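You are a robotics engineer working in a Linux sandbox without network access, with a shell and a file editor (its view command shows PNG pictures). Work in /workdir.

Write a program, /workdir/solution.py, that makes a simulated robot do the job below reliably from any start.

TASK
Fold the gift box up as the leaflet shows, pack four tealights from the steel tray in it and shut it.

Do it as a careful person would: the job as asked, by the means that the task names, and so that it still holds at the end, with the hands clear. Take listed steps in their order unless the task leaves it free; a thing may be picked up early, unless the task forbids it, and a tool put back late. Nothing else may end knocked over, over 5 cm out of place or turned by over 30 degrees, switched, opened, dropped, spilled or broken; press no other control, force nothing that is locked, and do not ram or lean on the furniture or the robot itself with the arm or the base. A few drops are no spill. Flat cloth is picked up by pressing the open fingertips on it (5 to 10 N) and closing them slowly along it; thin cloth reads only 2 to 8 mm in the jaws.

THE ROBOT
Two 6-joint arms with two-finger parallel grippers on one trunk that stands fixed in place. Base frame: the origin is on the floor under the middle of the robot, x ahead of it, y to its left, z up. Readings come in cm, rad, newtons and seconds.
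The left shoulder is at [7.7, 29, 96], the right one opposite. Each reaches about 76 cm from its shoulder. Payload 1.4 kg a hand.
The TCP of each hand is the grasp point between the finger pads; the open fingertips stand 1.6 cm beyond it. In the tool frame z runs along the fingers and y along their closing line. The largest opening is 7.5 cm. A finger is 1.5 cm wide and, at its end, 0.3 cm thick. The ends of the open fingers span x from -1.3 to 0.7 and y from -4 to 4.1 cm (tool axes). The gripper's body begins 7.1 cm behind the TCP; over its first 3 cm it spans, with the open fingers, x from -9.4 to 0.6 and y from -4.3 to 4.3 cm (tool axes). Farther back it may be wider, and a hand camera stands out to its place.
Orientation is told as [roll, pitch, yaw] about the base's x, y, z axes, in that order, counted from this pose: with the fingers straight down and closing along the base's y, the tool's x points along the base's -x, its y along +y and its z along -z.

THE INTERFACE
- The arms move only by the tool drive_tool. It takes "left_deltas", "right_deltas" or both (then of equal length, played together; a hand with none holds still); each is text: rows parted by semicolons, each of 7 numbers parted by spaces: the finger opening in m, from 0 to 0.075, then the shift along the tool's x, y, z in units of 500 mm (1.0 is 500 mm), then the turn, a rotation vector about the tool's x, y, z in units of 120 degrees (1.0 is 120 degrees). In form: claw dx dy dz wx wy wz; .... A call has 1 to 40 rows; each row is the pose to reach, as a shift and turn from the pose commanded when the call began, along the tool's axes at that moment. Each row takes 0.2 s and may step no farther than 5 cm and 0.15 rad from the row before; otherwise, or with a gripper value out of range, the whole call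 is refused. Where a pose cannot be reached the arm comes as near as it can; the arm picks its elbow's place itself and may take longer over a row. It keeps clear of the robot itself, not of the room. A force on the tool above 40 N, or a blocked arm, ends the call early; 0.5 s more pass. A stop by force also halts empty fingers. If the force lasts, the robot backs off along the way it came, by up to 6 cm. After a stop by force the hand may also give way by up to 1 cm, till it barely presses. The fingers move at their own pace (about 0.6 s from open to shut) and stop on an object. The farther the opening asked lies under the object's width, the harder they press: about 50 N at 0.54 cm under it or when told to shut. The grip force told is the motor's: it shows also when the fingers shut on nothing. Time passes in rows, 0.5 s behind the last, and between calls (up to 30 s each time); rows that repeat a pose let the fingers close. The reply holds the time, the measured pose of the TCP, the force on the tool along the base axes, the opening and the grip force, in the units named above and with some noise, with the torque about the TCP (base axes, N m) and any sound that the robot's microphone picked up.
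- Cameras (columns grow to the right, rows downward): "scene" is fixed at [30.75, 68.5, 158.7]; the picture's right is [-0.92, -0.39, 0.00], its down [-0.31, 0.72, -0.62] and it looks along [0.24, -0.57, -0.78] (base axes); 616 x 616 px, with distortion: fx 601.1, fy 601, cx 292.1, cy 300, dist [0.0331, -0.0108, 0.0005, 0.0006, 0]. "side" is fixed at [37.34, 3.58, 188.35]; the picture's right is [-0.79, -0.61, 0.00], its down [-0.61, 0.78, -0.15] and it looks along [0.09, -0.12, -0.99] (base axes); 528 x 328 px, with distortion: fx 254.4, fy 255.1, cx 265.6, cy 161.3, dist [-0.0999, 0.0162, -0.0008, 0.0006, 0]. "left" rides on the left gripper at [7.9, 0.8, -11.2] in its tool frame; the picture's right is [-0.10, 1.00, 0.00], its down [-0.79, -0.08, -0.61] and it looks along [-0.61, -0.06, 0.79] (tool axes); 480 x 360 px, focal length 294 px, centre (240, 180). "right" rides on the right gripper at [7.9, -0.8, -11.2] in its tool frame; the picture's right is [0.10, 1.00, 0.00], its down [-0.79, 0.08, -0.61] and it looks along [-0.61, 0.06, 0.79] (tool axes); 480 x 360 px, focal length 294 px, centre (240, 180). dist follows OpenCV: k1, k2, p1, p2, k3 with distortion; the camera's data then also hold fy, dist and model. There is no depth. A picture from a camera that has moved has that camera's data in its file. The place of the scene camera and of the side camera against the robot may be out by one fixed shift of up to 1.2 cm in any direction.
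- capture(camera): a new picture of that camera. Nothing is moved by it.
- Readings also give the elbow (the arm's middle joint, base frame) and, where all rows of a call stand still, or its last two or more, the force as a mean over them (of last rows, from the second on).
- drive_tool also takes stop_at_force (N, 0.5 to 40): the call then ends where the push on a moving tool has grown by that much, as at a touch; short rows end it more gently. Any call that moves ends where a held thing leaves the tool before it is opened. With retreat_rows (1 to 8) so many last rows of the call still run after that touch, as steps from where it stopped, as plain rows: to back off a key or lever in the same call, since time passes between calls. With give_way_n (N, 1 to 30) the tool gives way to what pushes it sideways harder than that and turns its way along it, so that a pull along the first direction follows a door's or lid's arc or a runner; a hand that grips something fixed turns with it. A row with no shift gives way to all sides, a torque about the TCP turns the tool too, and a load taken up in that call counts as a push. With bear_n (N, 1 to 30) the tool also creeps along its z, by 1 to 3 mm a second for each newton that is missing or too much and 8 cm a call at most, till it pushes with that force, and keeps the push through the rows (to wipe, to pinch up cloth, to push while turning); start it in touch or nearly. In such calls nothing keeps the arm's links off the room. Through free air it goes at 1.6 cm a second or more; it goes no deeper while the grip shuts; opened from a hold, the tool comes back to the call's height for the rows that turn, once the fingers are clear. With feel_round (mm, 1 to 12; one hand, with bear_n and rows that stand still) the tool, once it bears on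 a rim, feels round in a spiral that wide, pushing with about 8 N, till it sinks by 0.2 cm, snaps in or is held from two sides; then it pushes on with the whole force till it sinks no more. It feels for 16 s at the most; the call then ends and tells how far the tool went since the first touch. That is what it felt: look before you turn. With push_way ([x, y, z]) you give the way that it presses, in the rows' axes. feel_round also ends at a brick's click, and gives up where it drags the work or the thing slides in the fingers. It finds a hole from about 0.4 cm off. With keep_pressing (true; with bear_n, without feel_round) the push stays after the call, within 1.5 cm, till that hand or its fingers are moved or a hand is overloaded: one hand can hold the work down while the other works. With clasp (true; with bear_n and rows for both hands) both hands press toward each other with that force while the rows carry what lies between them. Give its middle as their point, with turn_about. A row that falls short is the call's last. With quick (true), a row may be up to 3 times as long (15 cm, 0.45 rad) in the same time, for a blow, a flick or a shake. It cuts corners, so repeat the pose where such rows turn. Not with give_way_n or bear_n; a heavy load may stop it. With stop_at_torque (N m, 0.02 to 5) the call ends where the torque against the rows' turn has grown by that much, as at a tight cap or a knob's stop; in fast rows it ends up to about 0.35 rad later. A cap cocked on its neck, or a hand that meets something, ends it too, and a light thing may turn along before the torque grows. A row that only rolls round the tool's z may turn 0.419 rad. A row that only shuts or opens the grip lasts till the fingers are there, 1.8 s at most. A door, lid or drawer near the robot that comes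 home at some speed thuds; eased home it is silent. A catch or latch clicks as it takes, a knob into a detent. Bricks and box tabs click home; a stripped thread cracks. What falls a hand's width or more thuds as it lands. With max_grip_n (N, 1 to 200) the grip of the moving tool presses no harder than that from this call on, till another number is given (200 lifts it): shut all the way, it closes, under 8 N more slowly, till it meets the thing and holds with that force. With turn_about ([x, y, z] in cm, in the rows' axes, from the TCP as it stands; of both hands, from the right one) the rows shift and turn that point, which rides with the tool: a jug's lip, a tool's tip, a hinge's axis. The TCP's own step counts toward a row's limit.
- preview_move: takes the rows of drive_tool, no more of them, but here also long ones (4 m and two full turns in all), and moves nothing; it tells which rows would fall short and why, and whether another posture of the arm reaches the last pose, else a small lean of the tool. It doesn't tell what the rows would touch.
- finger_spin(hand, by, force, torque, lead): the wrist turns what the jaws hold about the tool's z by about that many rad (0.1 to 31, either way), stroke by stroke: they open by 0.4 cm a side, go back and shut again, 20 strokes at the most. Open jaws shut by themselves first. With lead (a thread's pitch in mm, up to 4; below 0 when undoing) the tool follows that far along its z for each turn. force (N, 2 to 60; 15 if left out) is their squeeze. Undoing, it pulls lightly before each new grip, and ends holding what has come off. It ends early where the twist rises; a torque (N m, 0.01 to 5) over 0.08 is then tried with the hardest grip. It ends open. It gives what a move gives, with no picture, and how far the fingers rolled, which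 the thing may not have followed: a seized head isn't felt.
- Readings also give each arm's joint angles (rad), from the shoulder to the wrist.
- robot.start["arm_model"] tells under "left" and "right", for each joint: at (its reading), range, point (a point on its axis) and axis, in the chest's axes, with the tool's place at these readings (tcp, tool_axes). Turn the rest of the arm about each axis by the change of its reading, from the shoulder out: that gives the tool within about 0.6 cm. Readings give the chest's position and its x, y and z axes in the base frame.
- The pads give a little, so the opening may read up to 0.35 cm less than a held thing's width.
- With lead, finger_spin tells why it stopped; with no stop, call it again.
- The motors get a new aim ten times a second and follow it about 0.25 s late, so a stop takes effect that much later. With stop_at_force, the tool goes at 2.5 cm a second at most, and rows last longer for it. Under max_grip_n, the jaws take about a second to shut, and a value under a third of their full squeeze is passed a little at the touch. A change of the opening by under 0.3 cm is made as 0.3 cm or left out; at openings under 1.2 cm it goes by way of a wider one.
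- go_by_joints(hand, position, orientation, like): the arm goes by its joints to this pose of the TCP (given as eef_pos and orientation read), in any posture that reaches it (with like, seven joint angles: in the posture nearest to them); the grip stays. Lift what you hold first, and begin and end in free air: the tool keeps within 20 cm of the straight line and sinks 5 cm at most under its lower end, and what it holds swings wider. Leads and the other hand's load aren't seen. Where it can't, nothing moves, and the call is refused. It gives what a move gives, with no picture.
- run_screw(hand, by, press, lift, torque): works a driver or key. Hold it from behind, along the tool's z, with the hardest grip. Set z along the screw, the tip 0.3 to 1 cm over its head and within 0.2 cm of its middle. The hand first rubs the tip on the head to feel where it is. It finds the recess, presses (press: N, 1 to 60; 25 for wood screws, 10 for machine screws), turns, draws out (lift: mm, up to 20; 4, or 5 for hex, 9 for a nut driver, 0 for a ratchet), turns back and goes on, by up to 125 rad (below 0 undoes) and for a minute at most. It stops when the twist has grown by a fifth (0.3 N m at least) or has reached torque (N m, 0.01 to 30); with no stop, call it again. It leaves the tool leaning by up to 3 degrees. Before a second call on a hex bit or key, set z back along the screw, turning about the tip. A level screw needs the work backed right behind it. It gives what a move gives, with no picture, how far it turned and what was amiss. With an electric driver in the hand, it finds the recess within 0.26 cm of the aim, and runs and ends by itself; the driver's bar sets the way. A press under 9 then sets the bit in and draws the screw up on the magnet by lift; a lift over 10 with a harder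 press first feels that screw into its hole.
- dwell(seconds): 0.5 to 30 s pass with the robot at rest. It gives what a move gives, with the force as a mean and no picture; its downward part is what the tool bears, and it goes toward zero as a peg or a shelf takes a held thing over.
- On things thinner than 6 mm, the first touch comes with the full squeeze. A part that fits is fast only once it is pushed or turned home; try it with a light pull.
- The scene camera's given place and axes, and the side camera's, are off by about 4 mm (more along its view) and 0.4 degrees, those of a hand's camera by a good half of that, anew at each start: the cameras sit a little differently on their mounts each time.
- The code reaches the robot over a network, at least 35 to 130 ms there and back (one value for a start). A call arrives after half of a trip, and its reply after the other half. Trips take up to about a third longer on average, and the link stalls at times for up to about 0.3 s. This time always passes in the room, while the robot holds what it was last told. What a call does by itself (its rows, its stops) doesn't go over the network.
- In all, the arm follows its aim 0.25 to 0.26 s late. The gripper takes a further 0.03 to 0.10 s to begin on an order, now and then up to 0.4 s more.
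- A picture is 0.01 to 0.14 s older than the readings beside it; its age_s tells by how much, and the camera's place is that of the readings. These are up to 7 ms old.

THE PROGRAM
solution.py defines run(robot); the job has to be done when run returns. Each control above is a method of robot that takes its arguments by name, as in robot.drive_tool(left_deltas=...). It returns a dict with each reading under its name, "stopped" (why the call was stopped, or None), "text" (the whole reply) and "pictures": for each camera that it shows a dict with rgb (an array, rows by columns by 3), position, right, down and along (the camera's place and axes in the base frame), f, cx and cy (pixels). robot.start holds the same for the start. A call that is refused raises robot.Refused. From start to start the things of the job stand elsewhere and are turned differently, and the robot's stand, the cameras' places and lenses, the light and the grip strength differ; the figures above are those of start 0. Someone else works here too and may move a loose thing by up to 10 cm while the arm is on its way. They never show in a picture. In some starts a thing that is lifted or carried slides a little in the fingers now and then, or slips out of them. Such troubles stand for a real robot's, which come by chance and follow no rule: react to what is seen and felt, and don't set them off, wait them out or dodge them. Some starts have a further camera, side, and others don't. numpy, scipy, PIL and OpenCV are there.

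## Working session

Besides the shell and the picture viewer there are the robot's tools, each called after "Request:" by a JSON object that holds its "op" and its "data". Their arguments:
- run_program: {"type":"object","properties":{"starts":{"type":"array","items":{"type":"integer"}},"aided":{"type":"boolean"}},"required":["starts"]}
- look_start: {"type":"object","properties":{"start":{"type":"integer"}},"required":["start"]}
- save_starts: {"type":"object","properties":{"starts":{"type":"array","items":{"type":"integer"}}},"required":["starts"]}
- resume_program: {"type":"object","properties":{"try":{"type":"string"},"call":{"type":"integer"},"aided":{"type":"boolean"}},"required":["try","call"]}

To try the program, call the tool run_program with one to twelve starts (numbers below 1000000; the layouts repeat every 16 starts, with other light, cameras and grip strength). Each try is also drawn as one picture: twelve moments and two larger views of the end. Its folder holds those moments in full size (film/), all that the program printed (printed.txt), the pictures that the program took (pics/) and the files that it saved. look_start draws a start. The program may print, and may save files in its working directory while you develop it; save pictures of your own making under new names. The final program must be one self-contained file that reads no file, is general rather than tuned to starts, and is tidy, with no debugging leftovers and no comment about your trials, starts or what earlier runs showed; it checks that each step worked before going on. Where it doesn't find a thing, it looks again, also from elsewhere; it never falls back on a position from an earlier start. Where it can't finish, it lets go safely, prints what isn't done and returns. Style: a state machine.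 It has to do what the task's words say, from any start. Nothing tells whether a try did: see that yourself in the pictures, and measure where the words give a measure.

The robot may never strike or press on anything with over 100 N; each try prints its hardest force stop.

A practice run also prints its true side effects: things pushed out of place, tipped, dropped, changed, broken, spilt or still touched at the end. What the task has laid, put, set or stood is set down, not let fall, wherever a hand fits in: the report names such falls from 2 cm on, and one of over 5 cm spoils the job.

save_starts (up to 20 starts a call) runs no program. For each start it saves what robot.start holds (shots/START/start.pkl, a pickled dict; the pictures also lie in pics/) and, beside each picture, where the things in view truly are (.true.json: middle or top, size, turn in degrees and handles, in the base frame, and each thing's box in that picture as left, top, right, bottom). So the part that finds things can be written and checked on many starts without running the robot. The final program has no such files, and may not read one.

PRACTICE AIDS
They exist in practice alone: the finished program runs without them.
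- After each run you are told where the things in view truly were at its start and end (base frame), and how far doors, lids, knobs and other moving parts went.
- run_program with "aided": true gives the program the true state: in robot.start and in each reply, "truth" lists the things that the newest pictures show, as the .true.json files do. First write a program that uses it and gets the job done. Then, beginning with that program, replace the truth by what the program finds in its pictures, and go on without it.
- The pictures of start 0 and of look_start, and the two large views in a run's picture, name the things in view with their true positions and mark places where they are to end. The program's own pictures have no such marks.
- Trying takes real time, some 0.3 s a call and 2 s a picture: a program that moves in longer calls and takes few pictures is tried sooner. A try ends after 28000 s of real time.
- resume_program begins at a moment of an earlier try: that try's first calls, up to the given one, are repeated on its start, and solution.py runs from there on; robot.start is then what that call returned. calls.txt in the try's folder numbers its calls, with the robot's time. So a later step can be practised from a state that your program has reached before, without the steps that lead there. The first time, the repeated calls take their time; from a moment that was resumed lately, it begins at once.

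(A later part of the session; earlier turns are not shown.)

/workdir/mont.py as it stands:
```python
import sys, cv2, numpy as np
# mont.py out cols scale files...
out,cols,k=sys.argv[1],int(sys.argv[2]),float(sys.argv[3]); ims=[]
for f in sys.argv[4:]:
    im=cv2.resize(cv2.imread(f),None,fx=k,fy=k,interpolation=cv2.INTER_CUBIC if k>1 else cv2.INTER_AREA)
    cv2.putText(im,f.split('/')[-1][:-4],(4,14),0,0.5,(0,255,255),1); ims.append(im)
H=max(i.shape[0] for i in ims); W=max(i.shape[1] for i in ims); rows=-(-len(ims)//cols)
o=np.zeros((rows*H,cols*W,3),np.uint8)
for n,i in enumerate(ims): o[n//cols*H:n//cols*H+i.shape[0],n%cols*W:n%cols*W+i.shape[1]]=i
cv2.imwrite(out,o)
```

View /workdir/v/m.png

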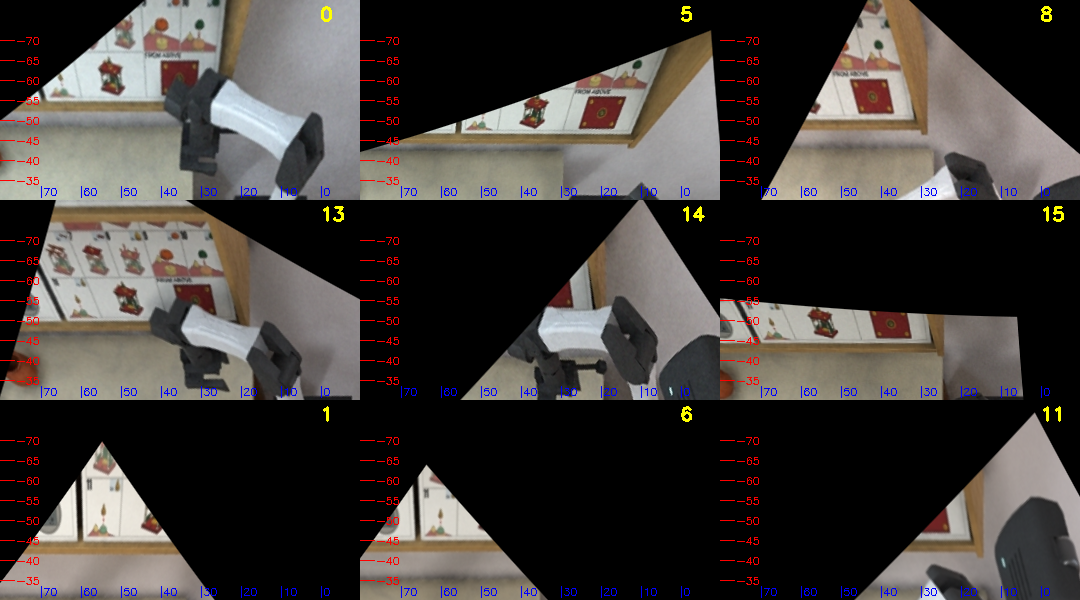

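```bash
cd /workdir; echo 14; sed -n '/^\[22\]/,/^\[49\]/p' runs/064_start14/trace.txt | cut -c1-130; echo 0; sed -n '/^\[36\]/,/^\[109\]/p' runs/064_start0/trace.txt | cut -c1-130
```

```text
14
[22] 28 approach/swing go_by l 9.8,0.1,14.9 err -5.9,-2.6,-9.1 g7.5 N0 |  | 46.1 42.2 170
[24] 30 raise_side/fold_up l 9.4,-0.0,8.3 err 0.3,-0.0,-0.2 g7.5 N0 |  | 46.1 42.2 170
[26] 31 pinch/press_down l 10.3,0.3,0.9 err 0.6,0.3,-0.1 g7.5 N0 |  | 46.1 42.2 170
[27] 32 press_down/settle l 9.3,-0.4,0.9 err -0.4,-0.4,-0.1 g7.5 N0 |  | 46.1 42.2 170
[28] 33 press_down/settle l 9.8,0.0,0.9 err 0.2,0.0,-0.1 g7.5 N0 |  | 46.1 42.2 170
[29] 35 pinch/press_down l 10.3,0.1,-0.3 err 0.7,0.1,-0.4 g7.5 N0 |  | 46.1 42.2 170
[30] 37 fold_up/pinch l 10.2,0.2,-0.4 err 0.5,0.2,-0.6 g6.6 N14 |  | 46.0 42.3 170
[31] 41 fold_up/pinch l 8.8,0.1,0.4 err -0.4,0.1,-1.3 g4.5 N0 |  | 45.8 42.4 170
[32] 44 pinch/release l 9.8,0.1,8.5 err 0.6,0.1,0.0 g7.3 N0 |  | 45.8 42.4 170
[34] 46 pinch/press_down l 10.1,0.5,0.8 err 0.5,0.5,-0.2 g7.3 N0 |  | 45.8 42.4 170
[35] 47 press_down/settle l 9.4,-0.3,0.9 err -0.2,-0.3,-0.1 g7.3 N0 |  | 45.8 42.4 170
[36] 48 press_down/settle l 9.6,-0.1,1.0 err -0.0,-0.1,-0.0 g7.3 N0 |  | 45.8 42.4 170
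[37] 50 pinch/press_down l 10.3,0.1,-0.4 err 0.7,0.1,-0.5 g7.3 N0 |  | 45.8 42.4 170
[38] 52 fold_up/pinch l 10.3,0.3,-0.5 err 0.5,0.3,-0.7 g5.5 N5 |  | 45.5 42.5 171
[39] 55 fold_up/pinch l 9.2,0.1,0.1 err -0.7,0.1,-1.3 g3.5 N0 |  | 45.3 42.6 171
[40] 59 pinch/release l 9.8,0.2,8.4 err 0.7,0.2,-0.1 g7.3 N0 |  | 45.3 42.6 171
[42] 61 pinch/press_down l 10.3,0.3,0.8 err 0.6,0.3,-0.2 g7.3 N0 |  | 45.3 42.6 171
[43] 62 press_down/settle l 9.4,-0.2,0.8 err -0.2,-0.2,-0.2 g7.3 N0 |  | 45.3 42.6 171
[44] 62 press_down/settle l 9.7,0.0,0.9 err 0.0,0.0,-0.1 g7.3 N0 |  | 45.3 42.6 171
[45] 64 pinch/press_down l 10.4,0.1,-0.4 err 0.8,0.1,-0.5 g7.3 N0 |  | 45.3 42.6 171
[46] 67 fold_up/pinch l 10.3,0.2,-0.5 err 0.4,0.2,-0.6 g6.4 N14 |  | 45.2 42.7 171
[47] 70 fold_up/pinch l 8.9,0.1,0.4 err -0.4,0.1,-1.3 g4.3 N0 |  | 45.0 42.8 171
[48] 74 pinch/release l 9.9,0.1,8.4 err 0.8,0.1,-0.1 g7.2 N0 |  | 45.0 42.8 171
[50] 76 pinch/press_down l 10.0,0.1,0.8 err 0.3,0.1,-0.2 g7.2 N0 |  | 45.0 42.8 171
[51] 77 press_down/settle l 9.7,-0.1,1.0 err -0.0,-0.1,0.0 g7.2 N0 |  | 45.0 42.8 171
[52] 79 pinch/press_down l 10.4,0.1,-0.3 err 0.7,0.1,-0.5 g7.3 N0 |  | 45.0 42.8 171
[53] 81 fold_up/pinch l 10.2,0.2,-0.4 err 0.4,0.2,-0.6 g6.3 N12 |  | 44.8 42.8 171
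[54] 85 fold_up/pinch l 8.9,0.2,0.3 err -0.4,0.2,-1.3 g4.2 N0 |  | 44.6 43.0 171
[55] 88 pinch/release l 9.8,0.2,8.5 err 0.6,0.2,-0.0 g7.3 N0 |  | 44.6 43.0 171
[57] 90 pinch/press_down l 10.3,0.4,0.9 err 0.6,0.4,-0.1 g7.3 N0 |  | 44.6 43.0 171
[58] 91 press_down/settle l 9.6,-0.1,0.9 err -0.1,-0.1,-0.1 g7.3 N0 |  | 44.6 43.0 171
[59] 93 pinch/press_down l 10.3,0.1,-0.3 err 0.7,0.1,-0.4 g7.3 N0 |  | 44.6 43.0 171
[60] 95 fold_up/pinch l 10.2,0.3,-0.5 err 0.4,0.3,-0.6 g6.4 N14 |  | 44.5 43.0 171
[61] 99 fold_up/pinch l 8.8,0.2,0.3 err -0.5,0.2,-1.3 g4.3 N0 |  | 44.3 43.1 171
[62] 103 pinch/release l 9.8,0.1,8.5 err 0.7,0.1,-0.0 g7.2 N0 |  | 44.3 43.1 171
[64] 104 pinch/press_down l 10.2,0.4,0.9 err 0.5,0.4,-0.1 g7.2 N0 |  | 44.3 43.1 171
[65] 105 press_down/settle l 9.4,-0.3,0.8 err -0.3,-0.3,-0.2 g7.2 N0 |  | 44.3 43.1 171
[66] 106 press_down/settle l 9.7,0.0,0.9 err 0.1,0.0,-0.1 g7.2 N0 |  | 44.3 43.1 171
[67] 108 pinch/press_down l 10.4,0.1,-0.3 err 0.7,0.1,-0.4 g7.5 N0 |  | 44.4 43.1 171
[68] 110 fold_up/pinch l 10.2,0.4,-0.5 err 0.4,0.4,-0.6 g6.3 N14 |  | 44.2 43.1 171
[69] 114 fold_up/pinch l 8.6,0.2,0.3 err -0.7,0.2,-1.3 g4.2 N0 |  | 44.2 43.1 171
[70] 118 pinch/release l 9.8,0.1,8.5 err 0.7,0.1,-0.0 g7.5 N0 |  | 44.2 43.1 171
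[72] 119 pinch/press_down l 10.1,0.5,0.9 err 0.4,0.5,-0.1 g7.5 N0 |  | 44.2 43.1 171
[73] 120 press_down/settle l 9.5,-0.4,0.9 err -0.2,-0.4,-0.1 g7.5 N0 |  | 44.2 43.1 171
[74] 121 press_down/settle l 9.7,0.1,1.0 err 0.0,0.1,-0.0 g7.5 N0 |  | 44.2 43.1 171
[75] 123 pinch/press_down l 10.4,0.2,-0.4 err 0.7,0.2,-0.5 g7.5 N0 |  | 44.2 43.1 171
[76] 125 fold_up/pinch l 10.2,0.4,-0.5 err 0.4,0.4,-0.6 g6.4 N15 |  | 44.0 43.2 171
[77] 129 fold_up/pinch l 8.8,0.2,0.4 err -0.5,0.2,-1.2 g4.3 N0 |  | 43.8 43.3 172
[78] 132 pinch/release l 9.9,0.2,8.4 err 0.7,0.2,-0.1 g7.5 N0 |  | 43.8 43.3 172
[80] 134 pinch/press_down l 10.2,0.4,0.8 err 0.5,0.4,-0.2 g7.5 N0 |  | 43.8 43.3 172
[81] 135 press_down/settle l 9.5,-0.0,0.9 err -0.1,-0.0,-0.1 g7.5 N0 |  | 43.8 43.3 172
[82] 137 pinch/press_down l 10.3,0.2,-0.3 err 0.6,0.2,-0.4 g7.5 N0 |  | 43.8 43.3 172
[83] 139 fold_up/pinch l 10.1,0.3,-0.4 err 0.4,0.3,-0.6 g6.5 N10 |  | 43.6 43.4 172
[84] 143 fold_up/pinch l 8.7,0.2,0.3 err -0.5,0.2,-1.3 g4.2 N0 |  | 43.4 43.5 172
[85] 146 pinch/release l 9.8,0.2,8.5 err 0.7,0.2,0.0 g7.5 N0 |  | 43.4 43.5 172
[87] 148 pinch/press_down l 10.3,0.4,0.9 err 0.6,0.4,-0.1 g7.5 N0 |  | 43.4 43.5 172
[88] 149 press_down/settle l 9.3,-0.3,0.9 err -0.4,-0.4,-0.1 g7.5 N0 |  | 43.4 43.5 172
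[89] 150 press_down/settle l 9.7,0.0,0.9 err 0.1,0.0,-0.1 g7.5 N0 |  | 43.4 43.5 172
[90] 152 pinch/press_down l 10.3,0.1,-0.4 err 0.6,0.1,-0.5 g7.5 N0 |  | 43.4 43.5 172
[91] 154 fold_up/pinch l 10.1,0.2,-0.4 err 0.3,0.2,-0.6 g6.5 N11 |  | 43.3 43.6 172
[92] 158 fold_up/pinch l 8.6,0.2,0.4 err -0.6,0.2,-1.3 g4.3 N0 |  | 43.1 43.7 172
[93] 161 pinch/release l 9.7,0.2,8.5 err 0.5,0.2,-0.0 g7.2 N0 |  | 43.1 43.7 172
[94] 162 recover/let_go l 9.7,0.5,8.3 err 0.1,0.3,-0.2 g7.2 N0 |  | 43.1 43.7 172
[95] 163 let_go/rise l 9.5,0.2,10.9 err -0.2,0.0,-0.1 g7.2 N0 |  | 43.1 43.7 172
[96] 165 approach/swing go_by l 8.9,-4.6,14.2 err -0.8,-4.8,3.2 g7.2 N0 |  | 43.1 43.7 172
[98] 166 raise_side/fold_up l 9.7,-3.9,8.4 err 0.6,0.1,-0.1 g7.2 N0 |  | 43.1 43.7 172
[100] 168 pinch/press_down l 10.4,-3.6,0.8 err 0.7,0.4,-0.2 g7.2 N0 |  | 43.1 43.7 172
[101] 168 press_down/settle l 9.5,-4.1,0.9 err -0.2,-0.1,-0.1 g7.2 N0 |  | 43.1 43.7 172
[102] 169 press_down/settle l 9.7,-4.0,1.0 err 0.0,-0.0,0.0 g7.2 N0 |  | 43.1 43.7 172
[103] 171 pinch/press_down l 10.4,-3.8,-0.3 err 0.8,0.2,-0.4 g7.5 N0 |  | 43.1 43.6 172
[104] 174 fold_up/pinch l 10.1,-3.8,-0.4 err 0.3,0.2,-0.6 g6.2 N15 |  | 43.0 43.7 172
[105] 177 fold_up/pinch l 8.6,-3.9,0.4 err -0.8,0.1,-1.3 g4.1 N0 |  | 42.9 43.7 172
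[106] 181 pinch/release l 9.4,-4.1,8.4 err 0.2,-0.1,-0.1 g7.2 N0 |  | 42.9 43.7 172
[108] 183 pinch/press_down l 10.2,-3.6,0.9 err 0.5,0.4,-0.1 g7.2 N0 |  | 42.9 43.7 172
[109] 184 press_down/settle l 9.3,-4.4,1.0 err -0.3,-0.4,-0.0 g7.2 N0 |  | 42.9 43.7 172
[110] 185 press_down/settle l 9.7,-4.1,1.0 err 0.1,-0.1,-0.0 g7.2 N0 |  | 42.9 43.7 172
[111] 187 pinch/press_down l 10.2,-4.1,-0.3 err 0.6,-0.1,-0.4 g7.2 N0 |  | 42.9 43.7 172
[112] 189 fold_up/pinch l 10.2,-3.8,-0.5 err 0.4,0.2,-0.6 g6.4 N12 |  | 42.7 43.8 172
[113] 193 fold_up/pinch l 9.1,-4.0,0.6 err -0.2,0.0,-1.1 g4.7 N0 | s+=14 | 42.7 43.8 172
[114] 197 pinch/release l 9.8,-3.8,8.4 err 0.6,0.2,-0.1 g7.3 N0 |  | 42.7 43.8 172
[116] 198 pinch/press_down l 10.3,-3.6,0.9 err 0.4,0.4,-0.1 g7.3 N0 |  | 42.7 43.8 172
[117] 199 press_down/settle l 9.6,-4.2,0.9 err -0.3,-0.2,-0.1 g7.3 N0 |  | 42.7 43.8 172
[118] 200 press_down/settle l 10.0,-3.8,0.9 err 0.1,0.2,-0.1 g7.3 N0 |  | 42.7 43.8 172
[119] 201 press_down/settle l 10.0,-3.9,0.9 err 0.1,0.1,-0.1 g7.3 N0 |  | 42.7 43.8 172
[120] 203 pinch/press_down l 10.5,-3.9,-0.3 err 0.6,0.1,-0.4 g7.3 N0 |  | 42.7 43.8 172
[121] 205 fold_up/pinch l 10.4,-3.7,-0.5 err 0.5,0.3,-0.6 g6.1 N14 |  | 42.6 43.9 172
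[122] 208 fold_up/pinch l 9.8,-3.9,0.3 err 0.1,0.1,-0.7 g5.8 N10 | s+=36 | 42.6 43.9 172
[123] 210 fold_up/pinch l 10.0,-3.8,0.6 err 0.4,0.2,-0.8 g4.9 N7 | s+=43 | 42.7 43.8 172
[124] 214 pinch/release l 9.7,-3.9,8.4 err 0.5,0.1,-0.1 g7.5 N0 | s+=19 | 42.8 43.8 172
[126] 216 pinch/press_down l 10.2,-3.7,0.8 err 0.5,0.3,-0.2 g7.5 N0 |  | 42.8 43.8 172
[127] 217 press_down/settle l 9.7,-4.1,0.9 err -0.1,-0.1,-0.1 g7.5 N0 |  | 42.8 43.8 172
[128] 218 press_down/settle l 9.9,-4.0,0.8 err 0.1,0.0,-0.2 g7.5 N0 |  | 42.8 43.8 172
[129] 220 pinch/press_down l 10.4,-3.9,-0.3 err 0.7,0.1,-0.5 g7.5 N0 |  | 42.8 43.8 172
[130] 222 fold_up/pinch l 10.2,-3.8,-0.5 err 0.5,0.2,-0.6 g6.2 N15 |  | 42.6 43.9 172
[131] 224 fold_up/pinch l 9.7,-3.9,0.2 err 0.1,0.1,-0.7 g5.8 N10 | s+=42 | 42.6 43.9 172
[132] 227 fold_up/pinch l 9.4,-3.7,0.7 err 0.5,0.3,-1.1 g4.2 N16 | s+=57 | 42.9 43.8 172
[133] 231 pinch/release l 9.9,-3.8,8.4 err 0.7,0.2,-0.1 g7.5 N0 | s+=25 | 43.1 43.8 171
[135] 233 pinch/press_down l 10.2,-3.6,0.8 err 0.7,0.4,-0.2 g7.5 N0 |  | 43.1 43.8 171
[136] 233 press_down/settle l 9.4,-4.0,0.9 err -0.1,0.0,-0.1 g7.5 N0 |  | 43.1 43.8 171
[137] 235 pinch/press_down l 10.2,-3.9,-0.4 err 0.7,0.1,-0.5 g7.5 N0 |  | 43.1 43.8 171
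[138] 238 fold_up/pinch l 10.1,-3.7,-0.5 err 0.6,0.3,-0.7 g6.1 N12 |  | 42.9 43.8 172
[139] 240 fold_up/pinch l 9.4,-3.8,0.2 err 0.2,0.2,-0.7 g5.7 N8 | s+=48 | 42.9 43.8 172
[140] 243 fold_up/pinch l 9.2,-3.7,0.6 err 0.5,0.3,-1.1 g4.2 N4 | s+=63 | 43.4 43.7 171
[141] 244 fold_up/pinch l 9.0,-3.6,0.6 err 1.9,0.4,-0.1 g4.0 N10 | s+=66 | 43.4 43.7 171
[142] 245 fold_up/pinch l 9.0,-3.5,0.6 err 2.3,0.5,0.1 g4.0 N9 |  | 43.4 43.7 171
[143] 249 pinch/release l 9.8,-3.9,8.4 err 0.7,0.1,-0.1 g7.3 N0 | s+=34 | 43.4 43.6 171
[145] 251 pinch/press_down l 9.4,-3.8,0.8 err 0.5,0.2,-0.2 g7.3 N0 |  | 43.4 43.6 171
[146] 252 press_down/settle l 8.6,-4.5,1.0 err -0.3,-0.5,-0.0 g7.3 N0 |  | 43.4 43.6 171
[147] 253 press_down/settle l 9.1,-4.1,0.9 err 0.1,-0.1,-0.1 g7.3 N0 |  | 43.4 43.6 171
[148] 255 pinch/press_down l 9.5,-4.0,-0.4 err 0.6,0.0,-0.5 g7.3 N0 |  | 43.4 43.6 171
[149] 257 fold_up/pinch l 9.4,-3.8,-0.5 err 0.5,0.2,-0.6 g6.1 N10 |  | 43.3 43.7 171
[150] 259 fold_up/pinch l 8.9,-3.9,-0.0 err 0.3,0.1,-0.8 g5.6 N8 | s+=56 | 43.3 43.7 171
[151] 260 fold_up/pinch l 8.0,-3.8,0.3 err 0.0,0.2,-1.0 g4.1 N1 | s+=85 | 43.3 43.7 171
[152] 262 fold_up/pinch l 6.8,-3.7,-0.3 err -0.4,0.3,-1.5 g1.4 N0 | s+=123 | 43.3 43.7 171
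[153] 263 fold_up/pinch l 6.7,-3.6,-0.4 err 0.3,0.4,-1.1 g1.1 N2 | s+=128 | 43.3 43.7 171
[154] 264 pinch/release l 6.5,-4.1,0.6 err -2.6,-0.1,-7.9 g1.7 N0 | s+=117 | 43.9 43.8 170
[155] 265 recover/let_go l 6.7,-4.4,1.1 err 0.2,-0.2,0.5 g3.7 N0 | s+=86 | 44.9 43.6 168
[156] 267 let_go/rise l 7.3,-3.8,10.4 err 0.8,0.3,-0.5 g3.7 N0 | s+=67 | 45.0 43.5 167
[157] 268 approach/swing go_by l 10.1,0.1,14.1 err 3.5,4.2,3.2 g3.7 N0 |  | 45.0 43.5 167
[159] 270 raise_side/fold_up l 9.6,-0.1,8.4 err 0.4,-0.1,-0.1 g7.5 N0 |  | 45.0 43.5 167
[161] 272 flatten/press_down l 7.6,0.1,0.7 err 0.7,0.1,-0.3 g7.5 N0 |  | 45.0 43.5 167
[162] 273 press_down/settle l 6.7,-0.3,1.0 err -0.2,-0.3,-0.0 g7.5 N0 |  | 45.0 43.5 167
[163] 273 press_down/settle l 6.9,0.1,1.0 err -0.0,0.1,-0.0 g7.5 N0 |  | 45.0 43.5 167
[164] 275 flatten/press_down l 7.6,0.1,-0.4 err 0.7,0.1,-0.6 g7.5 N0 |  | 45.0 43.5 167
[165] 277 fold_up/flatten l 7.2,0.2,-0.2 err 0.2,0.2,-0.7 g6.3 N0 | s+=72 | 44.9 43.5 167
[166] 278 fold_up/flatten l 6.4,0.2,0.2 err 0.0,0.2,-0.8 g5.1 N0 | s+=95 | 44.8 43.5 167
[167] 280 fold_up/flatten l 5.6,0.2,0.3 err -0.1,0.2,-0.9 g3.9 N0 | s+=116 | 44.8 43.6 167
[168] 281 fold_up/flatten l 5.2,0.2,0.2 err 0.0,0.2,-0.8 g2.9 N4 | s+=135 | 44.8 43.6 167
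[169] 282 fold_up/flatten l 6.0,0.3,1.0 err 1.2,0.3,0.2 g2.6 N1 | be+=-1 fe+=-1 s+=123 | 44.8 43.5 167
[170] 283 recover/let_go l 6.5,0.3,1.3 err 0.5,0.0,0.4 g4.6 N0 | s+=102 | 44.8 43.5 167
[171] 284 let_go/rise l 5.9,0.2,9.9 err -0.1,-0.2,-1.1 g4.6 N0 | s+=72 | 46.3 43.2 165
[172] 286 approach/swing go_by l 10.2,-0.0,14.2 err 4.1,-0.3,3.2 g4.6 N0 |  | 46.3 43.2 165
[174] 287 raise_side/fold_up l 9.8,-0.1,8.3 err 0.6,-0.1,-0.2 g7.4 N0 |  | 46.3 43.2 165
[176] 288 approach/rise l 9.4,-0.4,10.6 err 0.3,-0.3,-0.4 g7.4 N0 |  | 46.3 43.2 165
[177] 289 approach/swing go_by l 8.3,-3.9,10.0 err -0.8,-3.8,-1.0 g7.4 N0 |  | 46.3 43.2 165
[178] 291 carry/approach l 8.3,-4.1,10.1 err 0.1,-0.1,0.1 g4.0 N0 |  | 46.3 43.2 165
0
[36] 42 raise_side/fold_up l 9.4,0.2,8.3 err 0.3,0.2,-0.2 g7.5 N0 |  | 52.7 27.2 -170
[38] 44 pinch/press_down l 10.3,0.1,0.8 err 0.6,0.1,-0.2 g7.5 N0 |  | 52.7 27.2 -170
[39] 44 press_down/settle l 9.4,0.1,0.7 err -0.3,0.1,-0.3 g7.5 N0 |  | 52.7 27.2 -170
[40] 45 press_down/settle l 9.8,0.0,1.0 err 0.1,0.0,-0.0 g7.5 N0 |  | 52.7 27.2 -170
[41] 47 pinch/press_down l 10.1,-0.2,0.3 err 0.5,-0.2,0.2 g7.5 N0 |  | 52.7 27.2 -170
[42] 49 fold_up/pinch l 9.9,-0.3,-0.1 err 0.3,-0.3,-0.3 g6.1 N12 |  | 52.7 27.2 -169
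[43] 54 fold_up/pinch l 9.7,-0.4,1.7 err 0.2,-0.4,0.0 g4.7 N7 | s+=30 | 52.7 27.2 -169
[44] 58 pinch/release l 9.8,-0.2,8.5 err 0.6,-0.2,0.0 g7.3 N0 | s+=12 | 52.7 27.2 -169
[46] 60 pinch/press_down l 10.4,-0.2,0.8 err 0.5,-0.2,-0.2 g7.3 N0 |  | 52.7 27.2 -169
[47] 60 press_down/settle l 9.6,0.1,0.8 err -0.3,0.1,-0.2 g7.3 N0 |  | 52.7 27.2 -169
[48] 61 press_down/settle l 9.9,0.0,1.0 err 0.0,0.0,-0.0 g7.3 N0 |  | 52.7 27.2 -169
[49] 63 pinch/press_down l 10.4,-0.2,0.2 err 0.5,-0.2,0.0 g7.3 N0 |  | 52.7 27.2 -169
[50] 65 fold_up/pinch l 10.4,-0.3,-0.2 err 0.6,-0.3,-0.4 g5.8 N14 |  | 52.7 27.2 -169
[51] 68 fold_up/pinch l 9.8,-0.3,0.8 err 0.1,-0.3,-0.2 g5.6 N15 | s+=34 | 52.7 27.2 -169
[52] 71 fold_up/pinch l 9.7,-0.3,1.6 err 0.5,-0.3,-0.1 g4.4 N14 | s+=42 | 52.7 27.2 -169
[53] 75 pinch/release l 9.8,-0.1,8.5 err 0.6,-0.1,-0.0 g7.3 N0 | s+=19 | 52.7 27.2 -169
[55] 76 pinch/press_down l 10.0,-0.1,1.0 err 0.4,-0.1,-0.0 g7.3 N0 |  | 52.7 27.2 -169
[56] 77 press_down/settle l 9.3,0.0,0.9 err -0.3,0.0,-0.1 g7.3 N0 |  | 52.7 27.2 -169
[57] 78 press_down/settle l 9.8,-0.0,0.9 err 0.1,-0.0,-0.1 g7.3 N0 |  | 52.7 27.2 -169
[58] 80 pinch/press_down l 10.1,-0.2,0.1 err 0.4,-0.2,0.0 g7.3 N0 |  | 52.7 27.2 -169
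[59] 82 fold_up/pinch l 10.1,-0.4,-0.2 err 0.5,-0.4,-0.4 g5.9 N13 |  | 52.7 27.2 -169
[60] 85 fold_up/pinch l 9.6,-0.4,0.7 err 0.2,-0.4,-0.3 g5.6 N14 | s+=41 | 52.7 27.2 -169
[61] 87 fold_up/pinch l 9.4,-0.3,1.5 err 0.7,-0.3,-0.2 g4.5 N7 | s+=50 | 52.7 27.2 -169
[62] 91 pinch/release l 9.9,-0.0,8.5 err 0.7,-0.0,-0.0 g7.5 N0 | s+=24 | 52.7 27.2 -169
[64] 93 pinch/press_down l 10.1,-0.0,0.8 err 0.5,-0.0,-0.2 g7.5 N0 |  | 52.7 27.2 -169
[65] 94 press_down/settle l 9.3,0.0,0.8 err -0.2,0.0,-0.2 g7.5 N0 |  | 52.7 27.2 -169
[66] 94 press_down/settle l 9.6,-0.1,0.9 err 0.1,-0.1,-0.1 g7.5 N0 |  | 52.7 27.2 -169
[67] 96 pinch/press_down l 10.0,-0.2,0.1 err 0.4,-0.2,0.0 g7.5 N0 |  | 52.7 27.2 -169
[68] 98 fold_up/pinch l 9.8,-0.4,-0.3 err 0.5,-0.4,-0.5 g5.9 N10 |  | 52.7 27.2 -169
[69] 101 fold_up/pinch l 9.3,-0.4,0.6 err 0.2,-0.4,-0.4 g5.5 N14 | s+=45 | 52.7 27.2 -169
[70] 104 fold_up/pinch l 8.9,-0.3,1.5 err 0.4,-0.3,-0.1 g4.7 N8 | s+=58 | 52.7 27.2 -169
[71] 106 fold_up/pinch l 9.5,-0.4,1.1 err 2.2,-0.4,0.2 g4.1 N15 | s+=56 | 52.7 27.2 -169
[72] 107 fold_up/pinch l 9.5,-0.4,1.1 err 2.8,-0.4,0.6 g4.1 N15 |  | 52.7 27.2 -169
[73] 111 pinch/release l 9.9,-0.1,8.6 err 0.7,-0.1,0.1 g7.5 N0 | s+=29 | 52.7 27.2 -169
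[75] 113 pinch/press_down l 9.8,-0.1,0.9 err 0.6,-0.1,-0.1 g7.5 N0 |  | 52.7 27.2 -169
[76] 114 press_down/settle l 8.8,0.1,0.9 err -0.3,0.1,-0.1 g7.5 N0 |  | 52.7 27.2 -169
[77] 115 press_down/settle l 9.0,-0.0,1.1 err -0.2,-0.0,0.1 g7.5 N0 |  | 52.7 27.2 -169
[78] 116 press_down/settle l 9.5,-0.1,1.0 err 0.3,-0.1,-0.0 g7.5 N0 |  | 52.7 27.2 -169
[79] 118 pinch/press_down l 9.6,-0.3,0.1 err 0.4,-0.3,-0.0 g7.5 N0 |  | 52.7 27.2 -169
[80] 120 fold_up/pinch l 9.2,-0.3,-0.3 err 0.3,-0.3,-0.4 g5.5 N8 | s+=40 | 52.7 27.2 -169
[81] 121 fold_up/pinch l 8.3,-0.3,0.2 err -0.4,-0.3,-0.6 g3.9 N0 | s+=75 | 52.7 27.2 -169
[82] 123 fold_up/pinch l 7.2,-0.4,0.8 err -0.9,-0.4,-0.6 g3.0 N0 | s+=97 | 52.7 27.2 -169
[83] 125 fold_up/pinch l 6.9,-0.4,0.6 err -0.2,-0.4,-0.4 g1.2 N7 | s+=114 | 52.7 27.2 -169
[84] 127 fold_up/pinch l 7.1,-0.4,0.4 err 0.7,-0.4,-0.2 g1.0 N6 | s+=115 | 52.7 27.2 -169
[85] 131 pinch/release l 9.9,-0.1,8.6 err 0.8,-0.1,0.1 g7.5 N0 | s+=62 | 52.7 27.2 -169
[87] 133 flatten/press_down l 7.7,0.1,0.8 err 0.4,0.1,-0.2 g7.5 N0 |  | 52.7 27.2 -169
[88] 134 press_down/settle l 6.7,0.0,1.1 err -0.6,0.0,0.1 g7.5 N0 |  | 52.7 27.2 -169
[89] 135 press_down/settle l 7.9,-0.1,0.8 err 0.6,-0.1,-0.2 g7.5 N0 |  | 52.7 27.2 -169
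[90] 136 press_down/settle l 7.4,0.0,0.9 err 0.1,0.0,-0.1 g7.5 N0 |  | 52.7 27.2 -169
[91] 138 flatten/press_down l 7.6,-0.1,0.1 err 0.3,-0.1,-0.1 g7.5 N0 |  | 52.7 27.2 -169
[92] 140 fold_up/flatten l 7.0,-0.0,0.6 err -0.1,-0.0,0.1 g6.4 N0 |  | 52.7 27.2 -169
[93] 140 recover/let_go l 7.3,-0.1,0.7 err 0.3,-0.1,0.1 g7.5 N0 |  | 52.8 27.2 -169
[94] 142 let_go/rise l 7.2,-0.2,10.5 err 0.2,-0.1,-0.5 g7.5 N0 |  | 52.8 27.2 -169
[95] 143 approach/swing go_by l 9.4,0.0,14.0 err 2.4,0.1,3.0 g7.5 N0 |  | 52.8 27.2 -169
[97] 145 raise_side/fold_up l 9.6,0.1,8.4 err 0.4,0.1,-0.1 g7.5 N0 |  | 52.8 27.2 -169
[99] 146 flatten/press_down l 7.8,0.2,0.6 err 0.5,0.2,-0.4 g7.5 N0 |  | 52.8 27.2 -169
[100] 147 press_down/settle l 6.9,0.2,0.9 err -0.4,0.2,-0.1 g7.5 N0 |  | 52.8 27.2 -169
[101] 148 press_down/settle l 7.3,-0.0,0.9 err 0.1,-0.0,-0.1 g7.5 N0 |  | 52.8 27.2 -169
[102] 150 flatten/press_down l 7.8,-0.1,0.1 err 0.5,-0.1,-0.1 g7.5 N0 |  | 52.8 27.2 -169
[103] 152 fold_up/flatten l 7.6,-0.2,0.1 err 0.4,-0.2,-0.4 g6.1 N0 | s+=64 | 52.8 27.2 -169
[104] 153 fold_up/flatten l 6.5,-0.2,1.0 err -0.0,-0.2,0.0 g5.2 N0 | s+=86 | 52.8 27.2 -169
[105] 155 fold_up/flatten l 5.8,-0.2,1.0 err -0.1,-0.1,-0.1 g3.9 N0 | s+=104 | 52.8 27.2 -169
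[106] 156 fold_up/flatten l 5.4,-0.2,0.8 err 0.1,-0.1,-0.1 g3.0 N4 | s+=125 | 52.8 27.2 -169
[107] 158 fold_up/flatten l 5.7,-0.2,0.7 err 0.7,-0.2,0.0 g2.1 N6 | be+=-1 fe+=-1 s+=135 | 52.8 27.2 -169
[108] 162 flatten/release l 9.5,-0.1,8.5 err 0.4,-0.1,-0.0 g7.5 N0 | s+=71 | 52.8 27.2 -169
[110] 163 approach/rise l 7.9,-0.0,10.9 err -0.2,-0.0,-0.1 g7.5 N0 |  | 52.8 27.2 -169
[111] 165 approach/swing go_by l 8.8,-0.3,10.3 err 0.7,-0.3,-0.7 g7.5 N0 |  | 52.8 27.2 -169
[112] 166 carry/approach l 8.5,-0.2,10.3 err 0.3,-0.2,0.3 g4.0 N0 |  | 52.8 27.2 -169
[114] 168 recover/let_go l 8.3,-0.2,10.3 err -0.2,0.0,-0.0 g6.0 N0 |  | 52.8 27.2 -169
[115] 169 survey/swing go_by l 16.5,-0.0,30.0 err 8.0,0.2,19.7 g6.0 N0 |  | 52.8 27.2 -169
[116] 170 survey/swing go_by r 25.8,46.0,28.7 err -8.5,-17.6,4.7 g0.0 N39 |  | 52.8 27.2 -169
[121] 174 park/swing go_by r 36.6,61.8,24.7 err 9.1,16.5,-4.8 g0.0 N38 |  | 52.8 27.2 -169
[122] 175 approach/swing go_by l 9.1,-0.3,10.3 err -8.6,0.4,-19.2 g6.0 N0 |  | 52.8 27.2 -169
[123] 176 carry/approach l 8.4,-0.1,10.3 err 0.3,-0.1,0.3 g4.0 N0 |  | 52.8 27.2 -169
[125] 177 recover/let_go l 8.6,-0.3,10.3 err 0.2,-0.2,0.0 g6.0 N0 |  | 52.8 27.2 -169
[126] 178 survey/swing go_by l 16.8,-0.6,30.0 err 8.4,-0.4,19.7 g6.0 N0 |  | 52.8 27.2 -169
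[127] 180 survey/swing go_by r 27.7,45.0,28.5 err -9.4,-16.8,4.5 g0.0 N38 |  | 52.8 27.2 -169
[132] 183 park/swing go_by r 36.7,61.9,24.6 err 9.0,16.8,-5.0 g0.0 N39 |  | 52.8 27.2 -169
[133] 184 approach/swing go_by l 9.1,-0.2,10.3 err -8.6,0.5,-19.3 g6.0 N0 |  | 52.8 27.2 -169
[134] 185 carry/approach l 8.5,-0.1,10.2 err 0.4,-0.1,0.2 g4.0 N0 |  | 52.8 27.2 -169
```

```bash
cd /workdir; python3 mont.py v/m.png 4 1.0 runs/064_start0/looks/{037,054,086,109,113}.jpg runs/064_start2/looks/{061,107,111,124}.jpg runs/064_start4/looks/{034,141}.jpg runs/064_start14/looks/033.jpg
```

```text
(no output)
```

View /workdir/v/m.png

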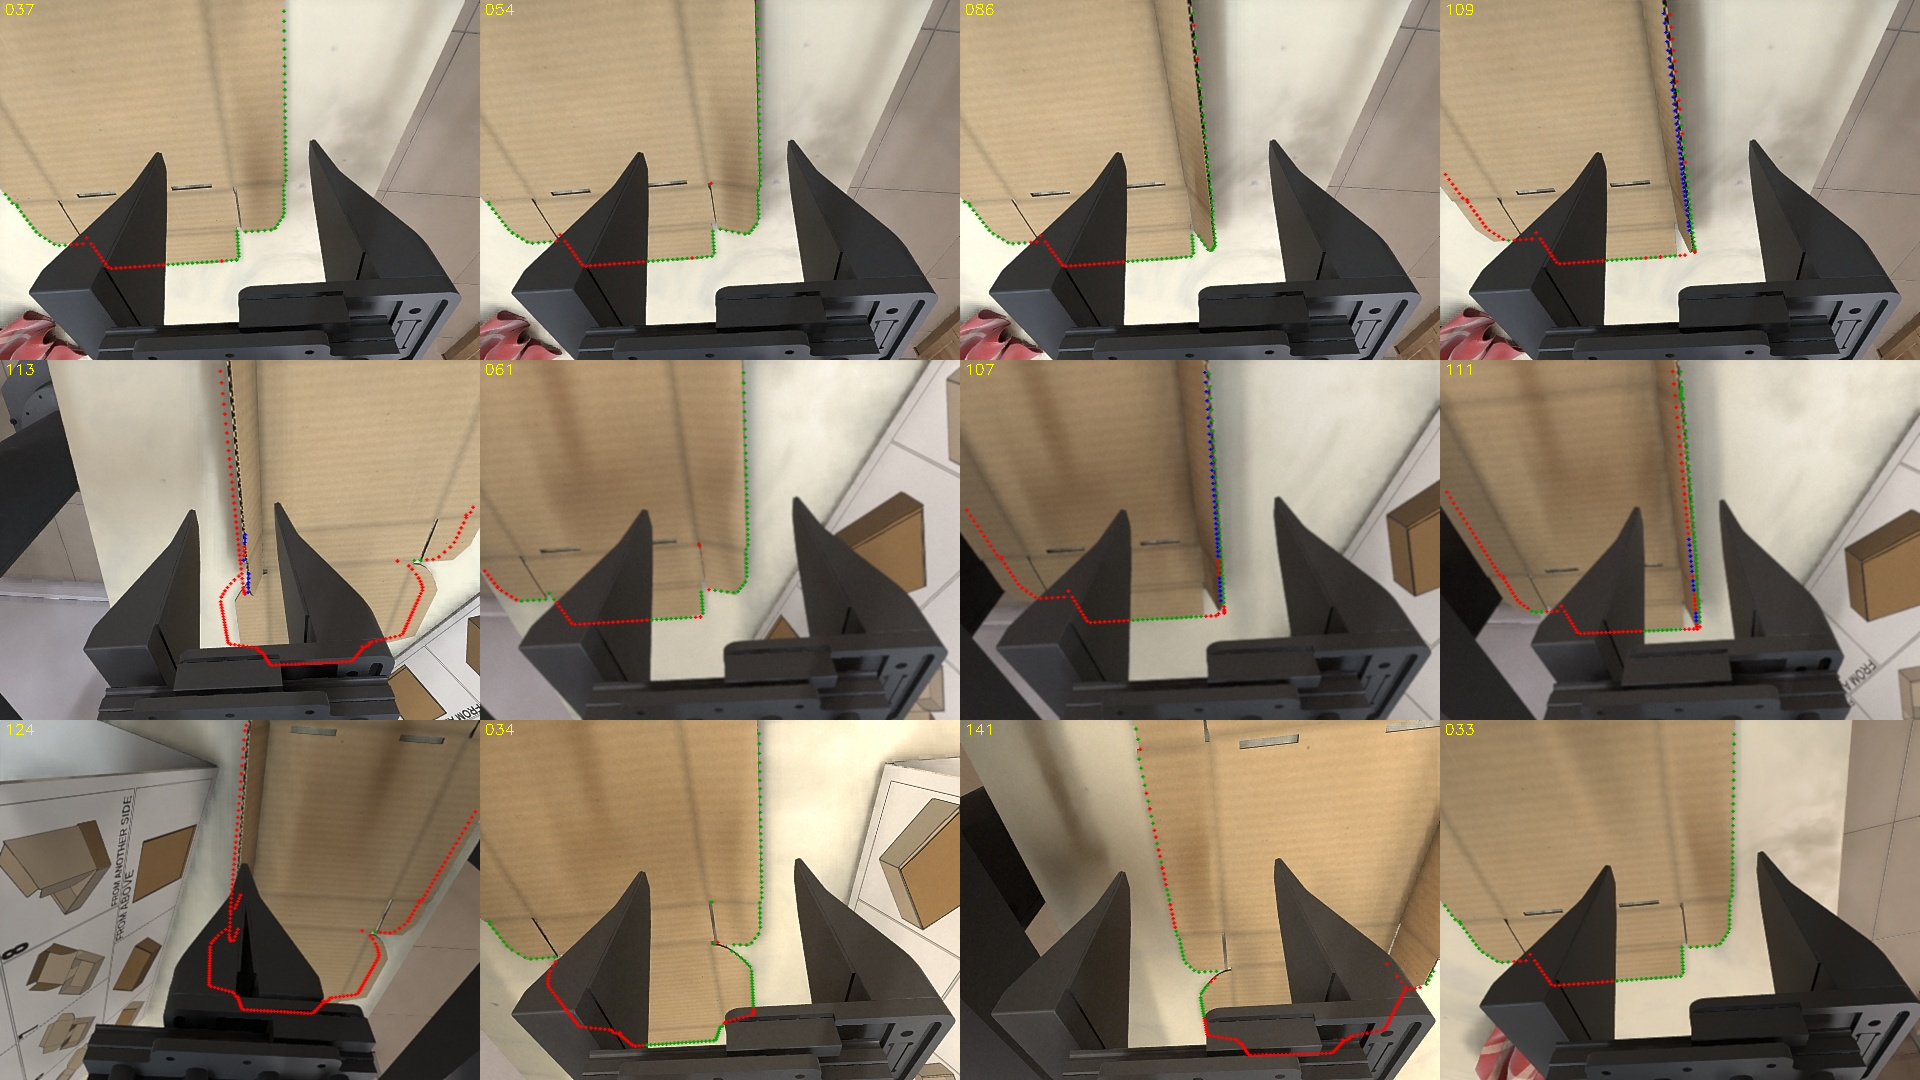

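```bash
cd /workdir; ls old; grep -n "^def \|^class " old/ex2.py | head -60; awk '/^def pinch/,/^def [a-oq-z]/' old/ex2.py | head -90
```

```text
an1.py
an2.py
an3.py
an4.py
an5.py
an6.py
dev.py
dev2.py
ex.py
ex2.py
outline.py
src_exploration
t1.py
t2.py
tab.py
3:class X:
72:def leaning(yaw,toward,lean): return rz(toward)@ry(lean)@rz(-toward)@attitude(yaw)
73:def spheres_of(arm,tip,near=None):
76:def gap_between(A,B): return (np.linalg.norm(A[0][:,None]-B[0],axis=2)-A[1][:,None]-B[1]).min()
77:def card_points(be,angles=None):
79:def choose_hold(b,H,places,others,cards):
90:def hold_at(x,H,T,P=22):
94:def flatten(s,H,name,along,r,yaw,target,d=5.2,t1=28,N=25,P=26,hold=0):
119:def carry(s,H,name,goal,along=0):
127:def ear_way(b,H,name,box=None):
138:def trace(b,H,stops,limit=4,gain=0.5,tag=''):
143:def ear(s,H,name,end=155,air=False):
153:def u(A): return np.array([-cos(A),sin(A)])
154:def chain_point(th,phi,s,off=0.13):
156:def nudge(s,H,name,along=-2,to=0.5):
161:class Roll:
167:def rake(x,H,r):
181:def tuck(x,H,r,S=3.6):
194:def grip_front(x,H,X=0):
197:def ear_b(x,H,name,end=166,lead=2.85,z=3.0,rad=2.9):
210:def easy_yaw(a,places,yaws):
217:def ear_c(x,H,name,end=160,z=3.2,rad=3.0):
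231:def drag_tray(x,goal):
237:def ear_p(x,H,name,end=162,z=3.2,rad=3.0,g=4):
251:def move_box(x,H,goal):
254:def raise_panel(x,H,name,along,r,target,want):
264:def lid_point(th,phi,s,off=0.13): return [0,0.13]+4.77*u(th)+s*u(th+phi)+off*u(th+phi-90)
265:class Lid(Roll):
268:def lift_lid(x,H):
277:def shut_lid(x,H,O):
292:def pack(x,H):
311:def front_stop(x,O,z=3.0):
314:def shut_lid(x,H,O):
327:def lift_by_wing(x,H,name):
338:def shut_lid(x,H,O):
357:def unfold(x,H,name,A,z=2.3):
362:def shut_lid(x,H,O):
380:def shut_lid(x,H,O):
407:def raise_lid(x,H):
415:def shut_lid(x,H,O,s=6.3):
```

```bash
cd /workdir; sed -n 1,71p old/ex2.py; sed -n 94,118p old/ex2.py; sed -n 254,263p old/ex2.py; grep -n "def commands" -A22 old/src_exploration/*.py | cut -d- -f3- | head -60
```

```text
from dev import *
L,R=HANDS
class X:
    def __init__(s,b): s.b=b; s.be=b.belief; s.spy=b.robot
    def ang(s,name):
        t=s.spy.truth.get(NAME[name]); return t['now'] if t else 0.0
    def tot(s,name): return s.ang('rim')+s.ang('inner') if name in('rim','inner') else s.ang(name)
    def cheat(s,shift=0.7):
        for n in HINGES:
            if abs(s.ang(n))>1: s.be.expect_angle(n,s.ang(n),2)
        s.be.expect_shift(shift,2)
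    def goto(s,H,name,along):
        b=s.b; a=b.arms[H]; C=crease_frame(s.be,name,along); yaw=best_yaw(a,C)
        b.swing(H,C@pose(attitude(yaw,0),[-1,0,14])); s.cheat(); look(b,H); return yaw
    def pinch(s,H,name,along,r,yaw,d=None,tmax=30,end=None,N=16,P=30,hold=0,top=None,step=1):
        b=s.b; a=b.arms[H]; be=s.be; spy=s.spy
        C=crease_frame(be,name,along)
        b.move(H,Stop(C@pose(attitude(yaw,0),[-1,0,8]),7.5)); s.cheat(); look(b,H)
        C=crease_frame(be,name,along); a0=max(0,s.tot(name))
        dmax=7.0-r*cos(a0)-(0.3 if a0>5 else 0); d=dmax if d is None else min(d,dmax)
        side=np.sign((attitude(yaw)[:,1])[0]); t0=0
        def S(t,g,P,share=1.0,gap=None,v=1.0):
            return Stop(C@pose(ry(t+t0)@attitude(yaw,0),[d-g/2*cos(t),0,0.26+g/2*sin(t)]),gap,[0,0,-P],v,side*g/2*share)
        def state():
            m=inverse(C)@a.tip; y=m[:3,1]*side
            return -np.degrees(np.arcsin(y[2])),m[:3,3]+y*a.opening/2
        def txt():
            t,p=state(); return '%.0f(g%.1f t%.0f x%.1f)'%(s.tot(name),a.opening,t,p[0])
        b.move(H,Stop(C@pose(attitude(yaw,0),[d-3.75,0,1]),7.5)); b.settle(H)
        b.move(H,S(-2,7.5,0,v=0.7),S(-2,7.5,20,0)); print('%s yaw %d a0 %.0f d %.2f: down %s'%(name,yaw,a0,d,txt()),end=' ')
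        t0=state()[0]+2; g0=d+r*cos(a0); sh=0.4 if a0<5 else 0.9
        rows=a.commands(a.steps([S(-2,7.5,26,sh)]))
        rows+=[(q[0],max(0,g0-2.0)) for q in a.commands(a.steps([S(-2,g0,26,sh)]*5))]
        b.play({H:rows},max_grip_n=N); a.gap=g0-2; print('catch',txt(),end=' ')
        if a0<5: d=a.opening-r
        ov=r*sin(a0)
        def geom(A):
            x,z=d+r*cos(A),r*sin(A); c=np.hypot(x,z)
            return np.degrees(np.arctan2(z,x)-np.arcsin(ov/c))-2*max(0,1-(A-a0)/30),np.sqrt(c*c-ov*ov)
        path=[]
        for A in np.arange(a0,top or 120,5):
            t,g=geom(A)
            if t>tmax: break
            path.append((t,g))
            if A-t>65: break
        if end is not None:
            t,g=path[-1]; gend=max(0.25,d*cos(t)+r*cos(end-t)+0.26)
            for gg in np.linspace(g,gend,7)[1:]: path.append((t,gg))
        for i in range(0,len(path),step):
            try: b.move(H,*[S(t,g,P,gap=max(0,g-2,path[-1][1]-0.3 if end else 0),v=0.6) for t,g in path[i:i+step]]); print(txt(),end=' ')
            except Stopped: t,g=state()[0],a.opening; hold=0; break
            t,g=path[min(i+step,len(path))-1]
        for h in range(hold if a.opening<g+0.6 else 0): b.wait(15); print('hold',txt(),end=' ')
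        a.gap=a.opening; b.move(H,S(t,6.5,P*0.6,gap=6.5,v=0.5),S(t,6.5,0))
        m=S(t,6.5,0); m.tip=m.tip@pose(place=(0,0,-5)); b.move(H,m,Stop(C@pose(attitude(yaw,0),[-1,0,9]),7.5))
        b.view(H); print('\n   -> rest',spy.angles(),spy.box())
    def park(s,H):
        a=s.b.arms[H]; m=a.aimed_tip.copy(); m[2,3]=max(m[2,3],s.be.table+13); s.b.move(H,Stop(m,speed=4))
        k=1 if H==L else -1
        s.b.swing(H,pose(attitude(0),[30,42*k,94]))
    def hold(s,H,xy,att,P=15,see=True):
        b=s.b
        b.swing(H,s.be.box@pose(att,[*xy,13]))
        if see: look(b,H)
        B=s.be.box
        b.move(H,Stop(b.arms[H].aimed_tip,0),max_grip_n=200)
        b.move(H,Stop(B@pose(att,[*xy,2]),0,speed=4),Stop(B@pose(att,[*xy,0.2]),speed=1),Stop(B@pose(att,[*xy,0.2]),0,[0,0,-P]))
        say(b,H,'holding')
    def unhold(s,H):
        a=s.b.arms[H]; m=a.aimed_tip.copy(); s.b.move(H,Stop(m)); s.park(H)

def flatten(s,H,name,along,r,yaw,target,d=5.2,t1=28,N=25,P=26,hold=0):
    b=s.b; a=b.arms[H]; be=s.be; spy=s.spy
    C=crease_frame(be,name,along)
    b.move(H,Stop(C@pose(attitude(yaw,0),[0.5,0,9]),7.5)); s.cheat(); look(b,H)
    C=crease_frame(be,name,along); a0=max(0,s.tot(name)); d=min(d,6.7-r*cos(a0)); side=np.sign((attitude(yaw)[:,1])[0]); t0=0
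    def S(t,g,P,share=1.0,gap=None,v=1.0):
        return Stop(C@pose(ry(t+t0)@attitude(yaw,0),[d-g/2*cos(t),0,0.26+g/2*sin(t)]),gap,[0,0,-P],v,side*g/2*share)
    def state():
        m=inverse(C)@a.tip; y=m[:3,1]*side
        return -np.degrees(np.arcsin(y[2])),m[:3,3]+y*a.opening/2
    def txt():
        t,p=state(); return '%.0f(g%.1f t%.0f x%.1f)'%(s.tot(name),a.opening,t,p[0])
    b.move(H,Stop(C@pose(attitude(yaw,0),[d-3.75,0,1]),7.5)); b.settle(H)
    b.move(H,S(-2,7.5,0,v=0.7),S(-2,7.5,20,0),max_grip_n=N); print('%s yaw %d a0 %.0f d %.2f: down %s'%(name,yaw,a0,d,txt()),end=' ')
    t0=state()[0]+2
    def gap(A,t):
        if A-t<90: return d*cos(t)+r*cos(A-t)-0.25
        return (d*sin(A)+0.13*(1+cos(A))-0.3*cos(A-t))/sin(A-t)-0.4
    b.move(H,S(0,7.5,P),S(5,gap(a0,5),P,gap=gap(a0,5)))
    for A in np.linspace(a0,target,5)[1:]:
        t=min(t1,5+(A-a0)*0.5); g=gap(A,t); b.move(H,S(t,g,P,gap=g,v=0.6)); print('%.0f:'%A,txt(),end=' ')
    if hold: b.wait(hold); print('hold',txt(),end=' ')
    b.move(H,S(t,7.5,P*0.6,gap=7.5,v=0.5),S(10,7.5,P*0.3),S(10,7.5,0))
    m=S(10,7.5,0); m.tip=m.tip@pose(place=(0,0,-5)); b.move(H,m,Stop(C@pose(attitude(yaw,0),[0.5,0,9]),7.5))
    b.view(H); print('\n   -> rest',spy.angles(),spy.box())
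def raise_panel(x,H,name,along,r,target,want):
    yaw=x.goto(H,name,along)
    for k in range(6):
        a0=x.ang(name)
        if a0>=want: break
        if a0<8: x.pinch(H,name,along,r,yaw,top=40,step=9)
        elif a0<22: x.pinch(H,name,along,r,yaw,tmax=35,step=4)
        elif a0<55: x.pinch(H,name,along,r,yaw,d=3.4,tmax=36,end=135,N=14,step=5)
        else: flatten(x,H,name,along,r,yaw,target,d=4.6)
        if a0>=55: break
old/src_exploration/e_arms.py:77:    def commands(self, steps):
        """Lead each joint by its dead band in the way that it goes."""
        rows = []
        for q, gap, force in steps:
            rate = np.clip((q - self.aim) / 0.003, -1, 1)
            self.lead = rate * DEAD_BAND + (1 - np.abs(rate)) * self.lead * 0.7
            self.aim, self.gap, self.force = q, gap, force
            rows.append((self.command_for(q, self.lead, force), gap))
        return rows

    def text_for(self, rows):
        """The rows (tip pose, opening) as drive_tool takes them."""
        origin, lines = TIP @ inverse(self.command), []
        for self.command, gap in rows:
            delta = origin @ self.command @ inverse(TIP)
            numbers = np.r_[np.clip(gap, 0, 7.5) / 100, delta[:3, 3] / 50,
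                            rotation_vector(delta[:3, :3]) / np.radians(120)]
            lines.append(" ".join(f"{n:.6f}" for n in numbers))
        return "; ".join(lines)

    def insist(self, limit, gain=0.8):
        """Push harder from now on, by what would take up the tip's lag."""
        jacobian = self.chain.jacobian(self.joints)[:3]
```

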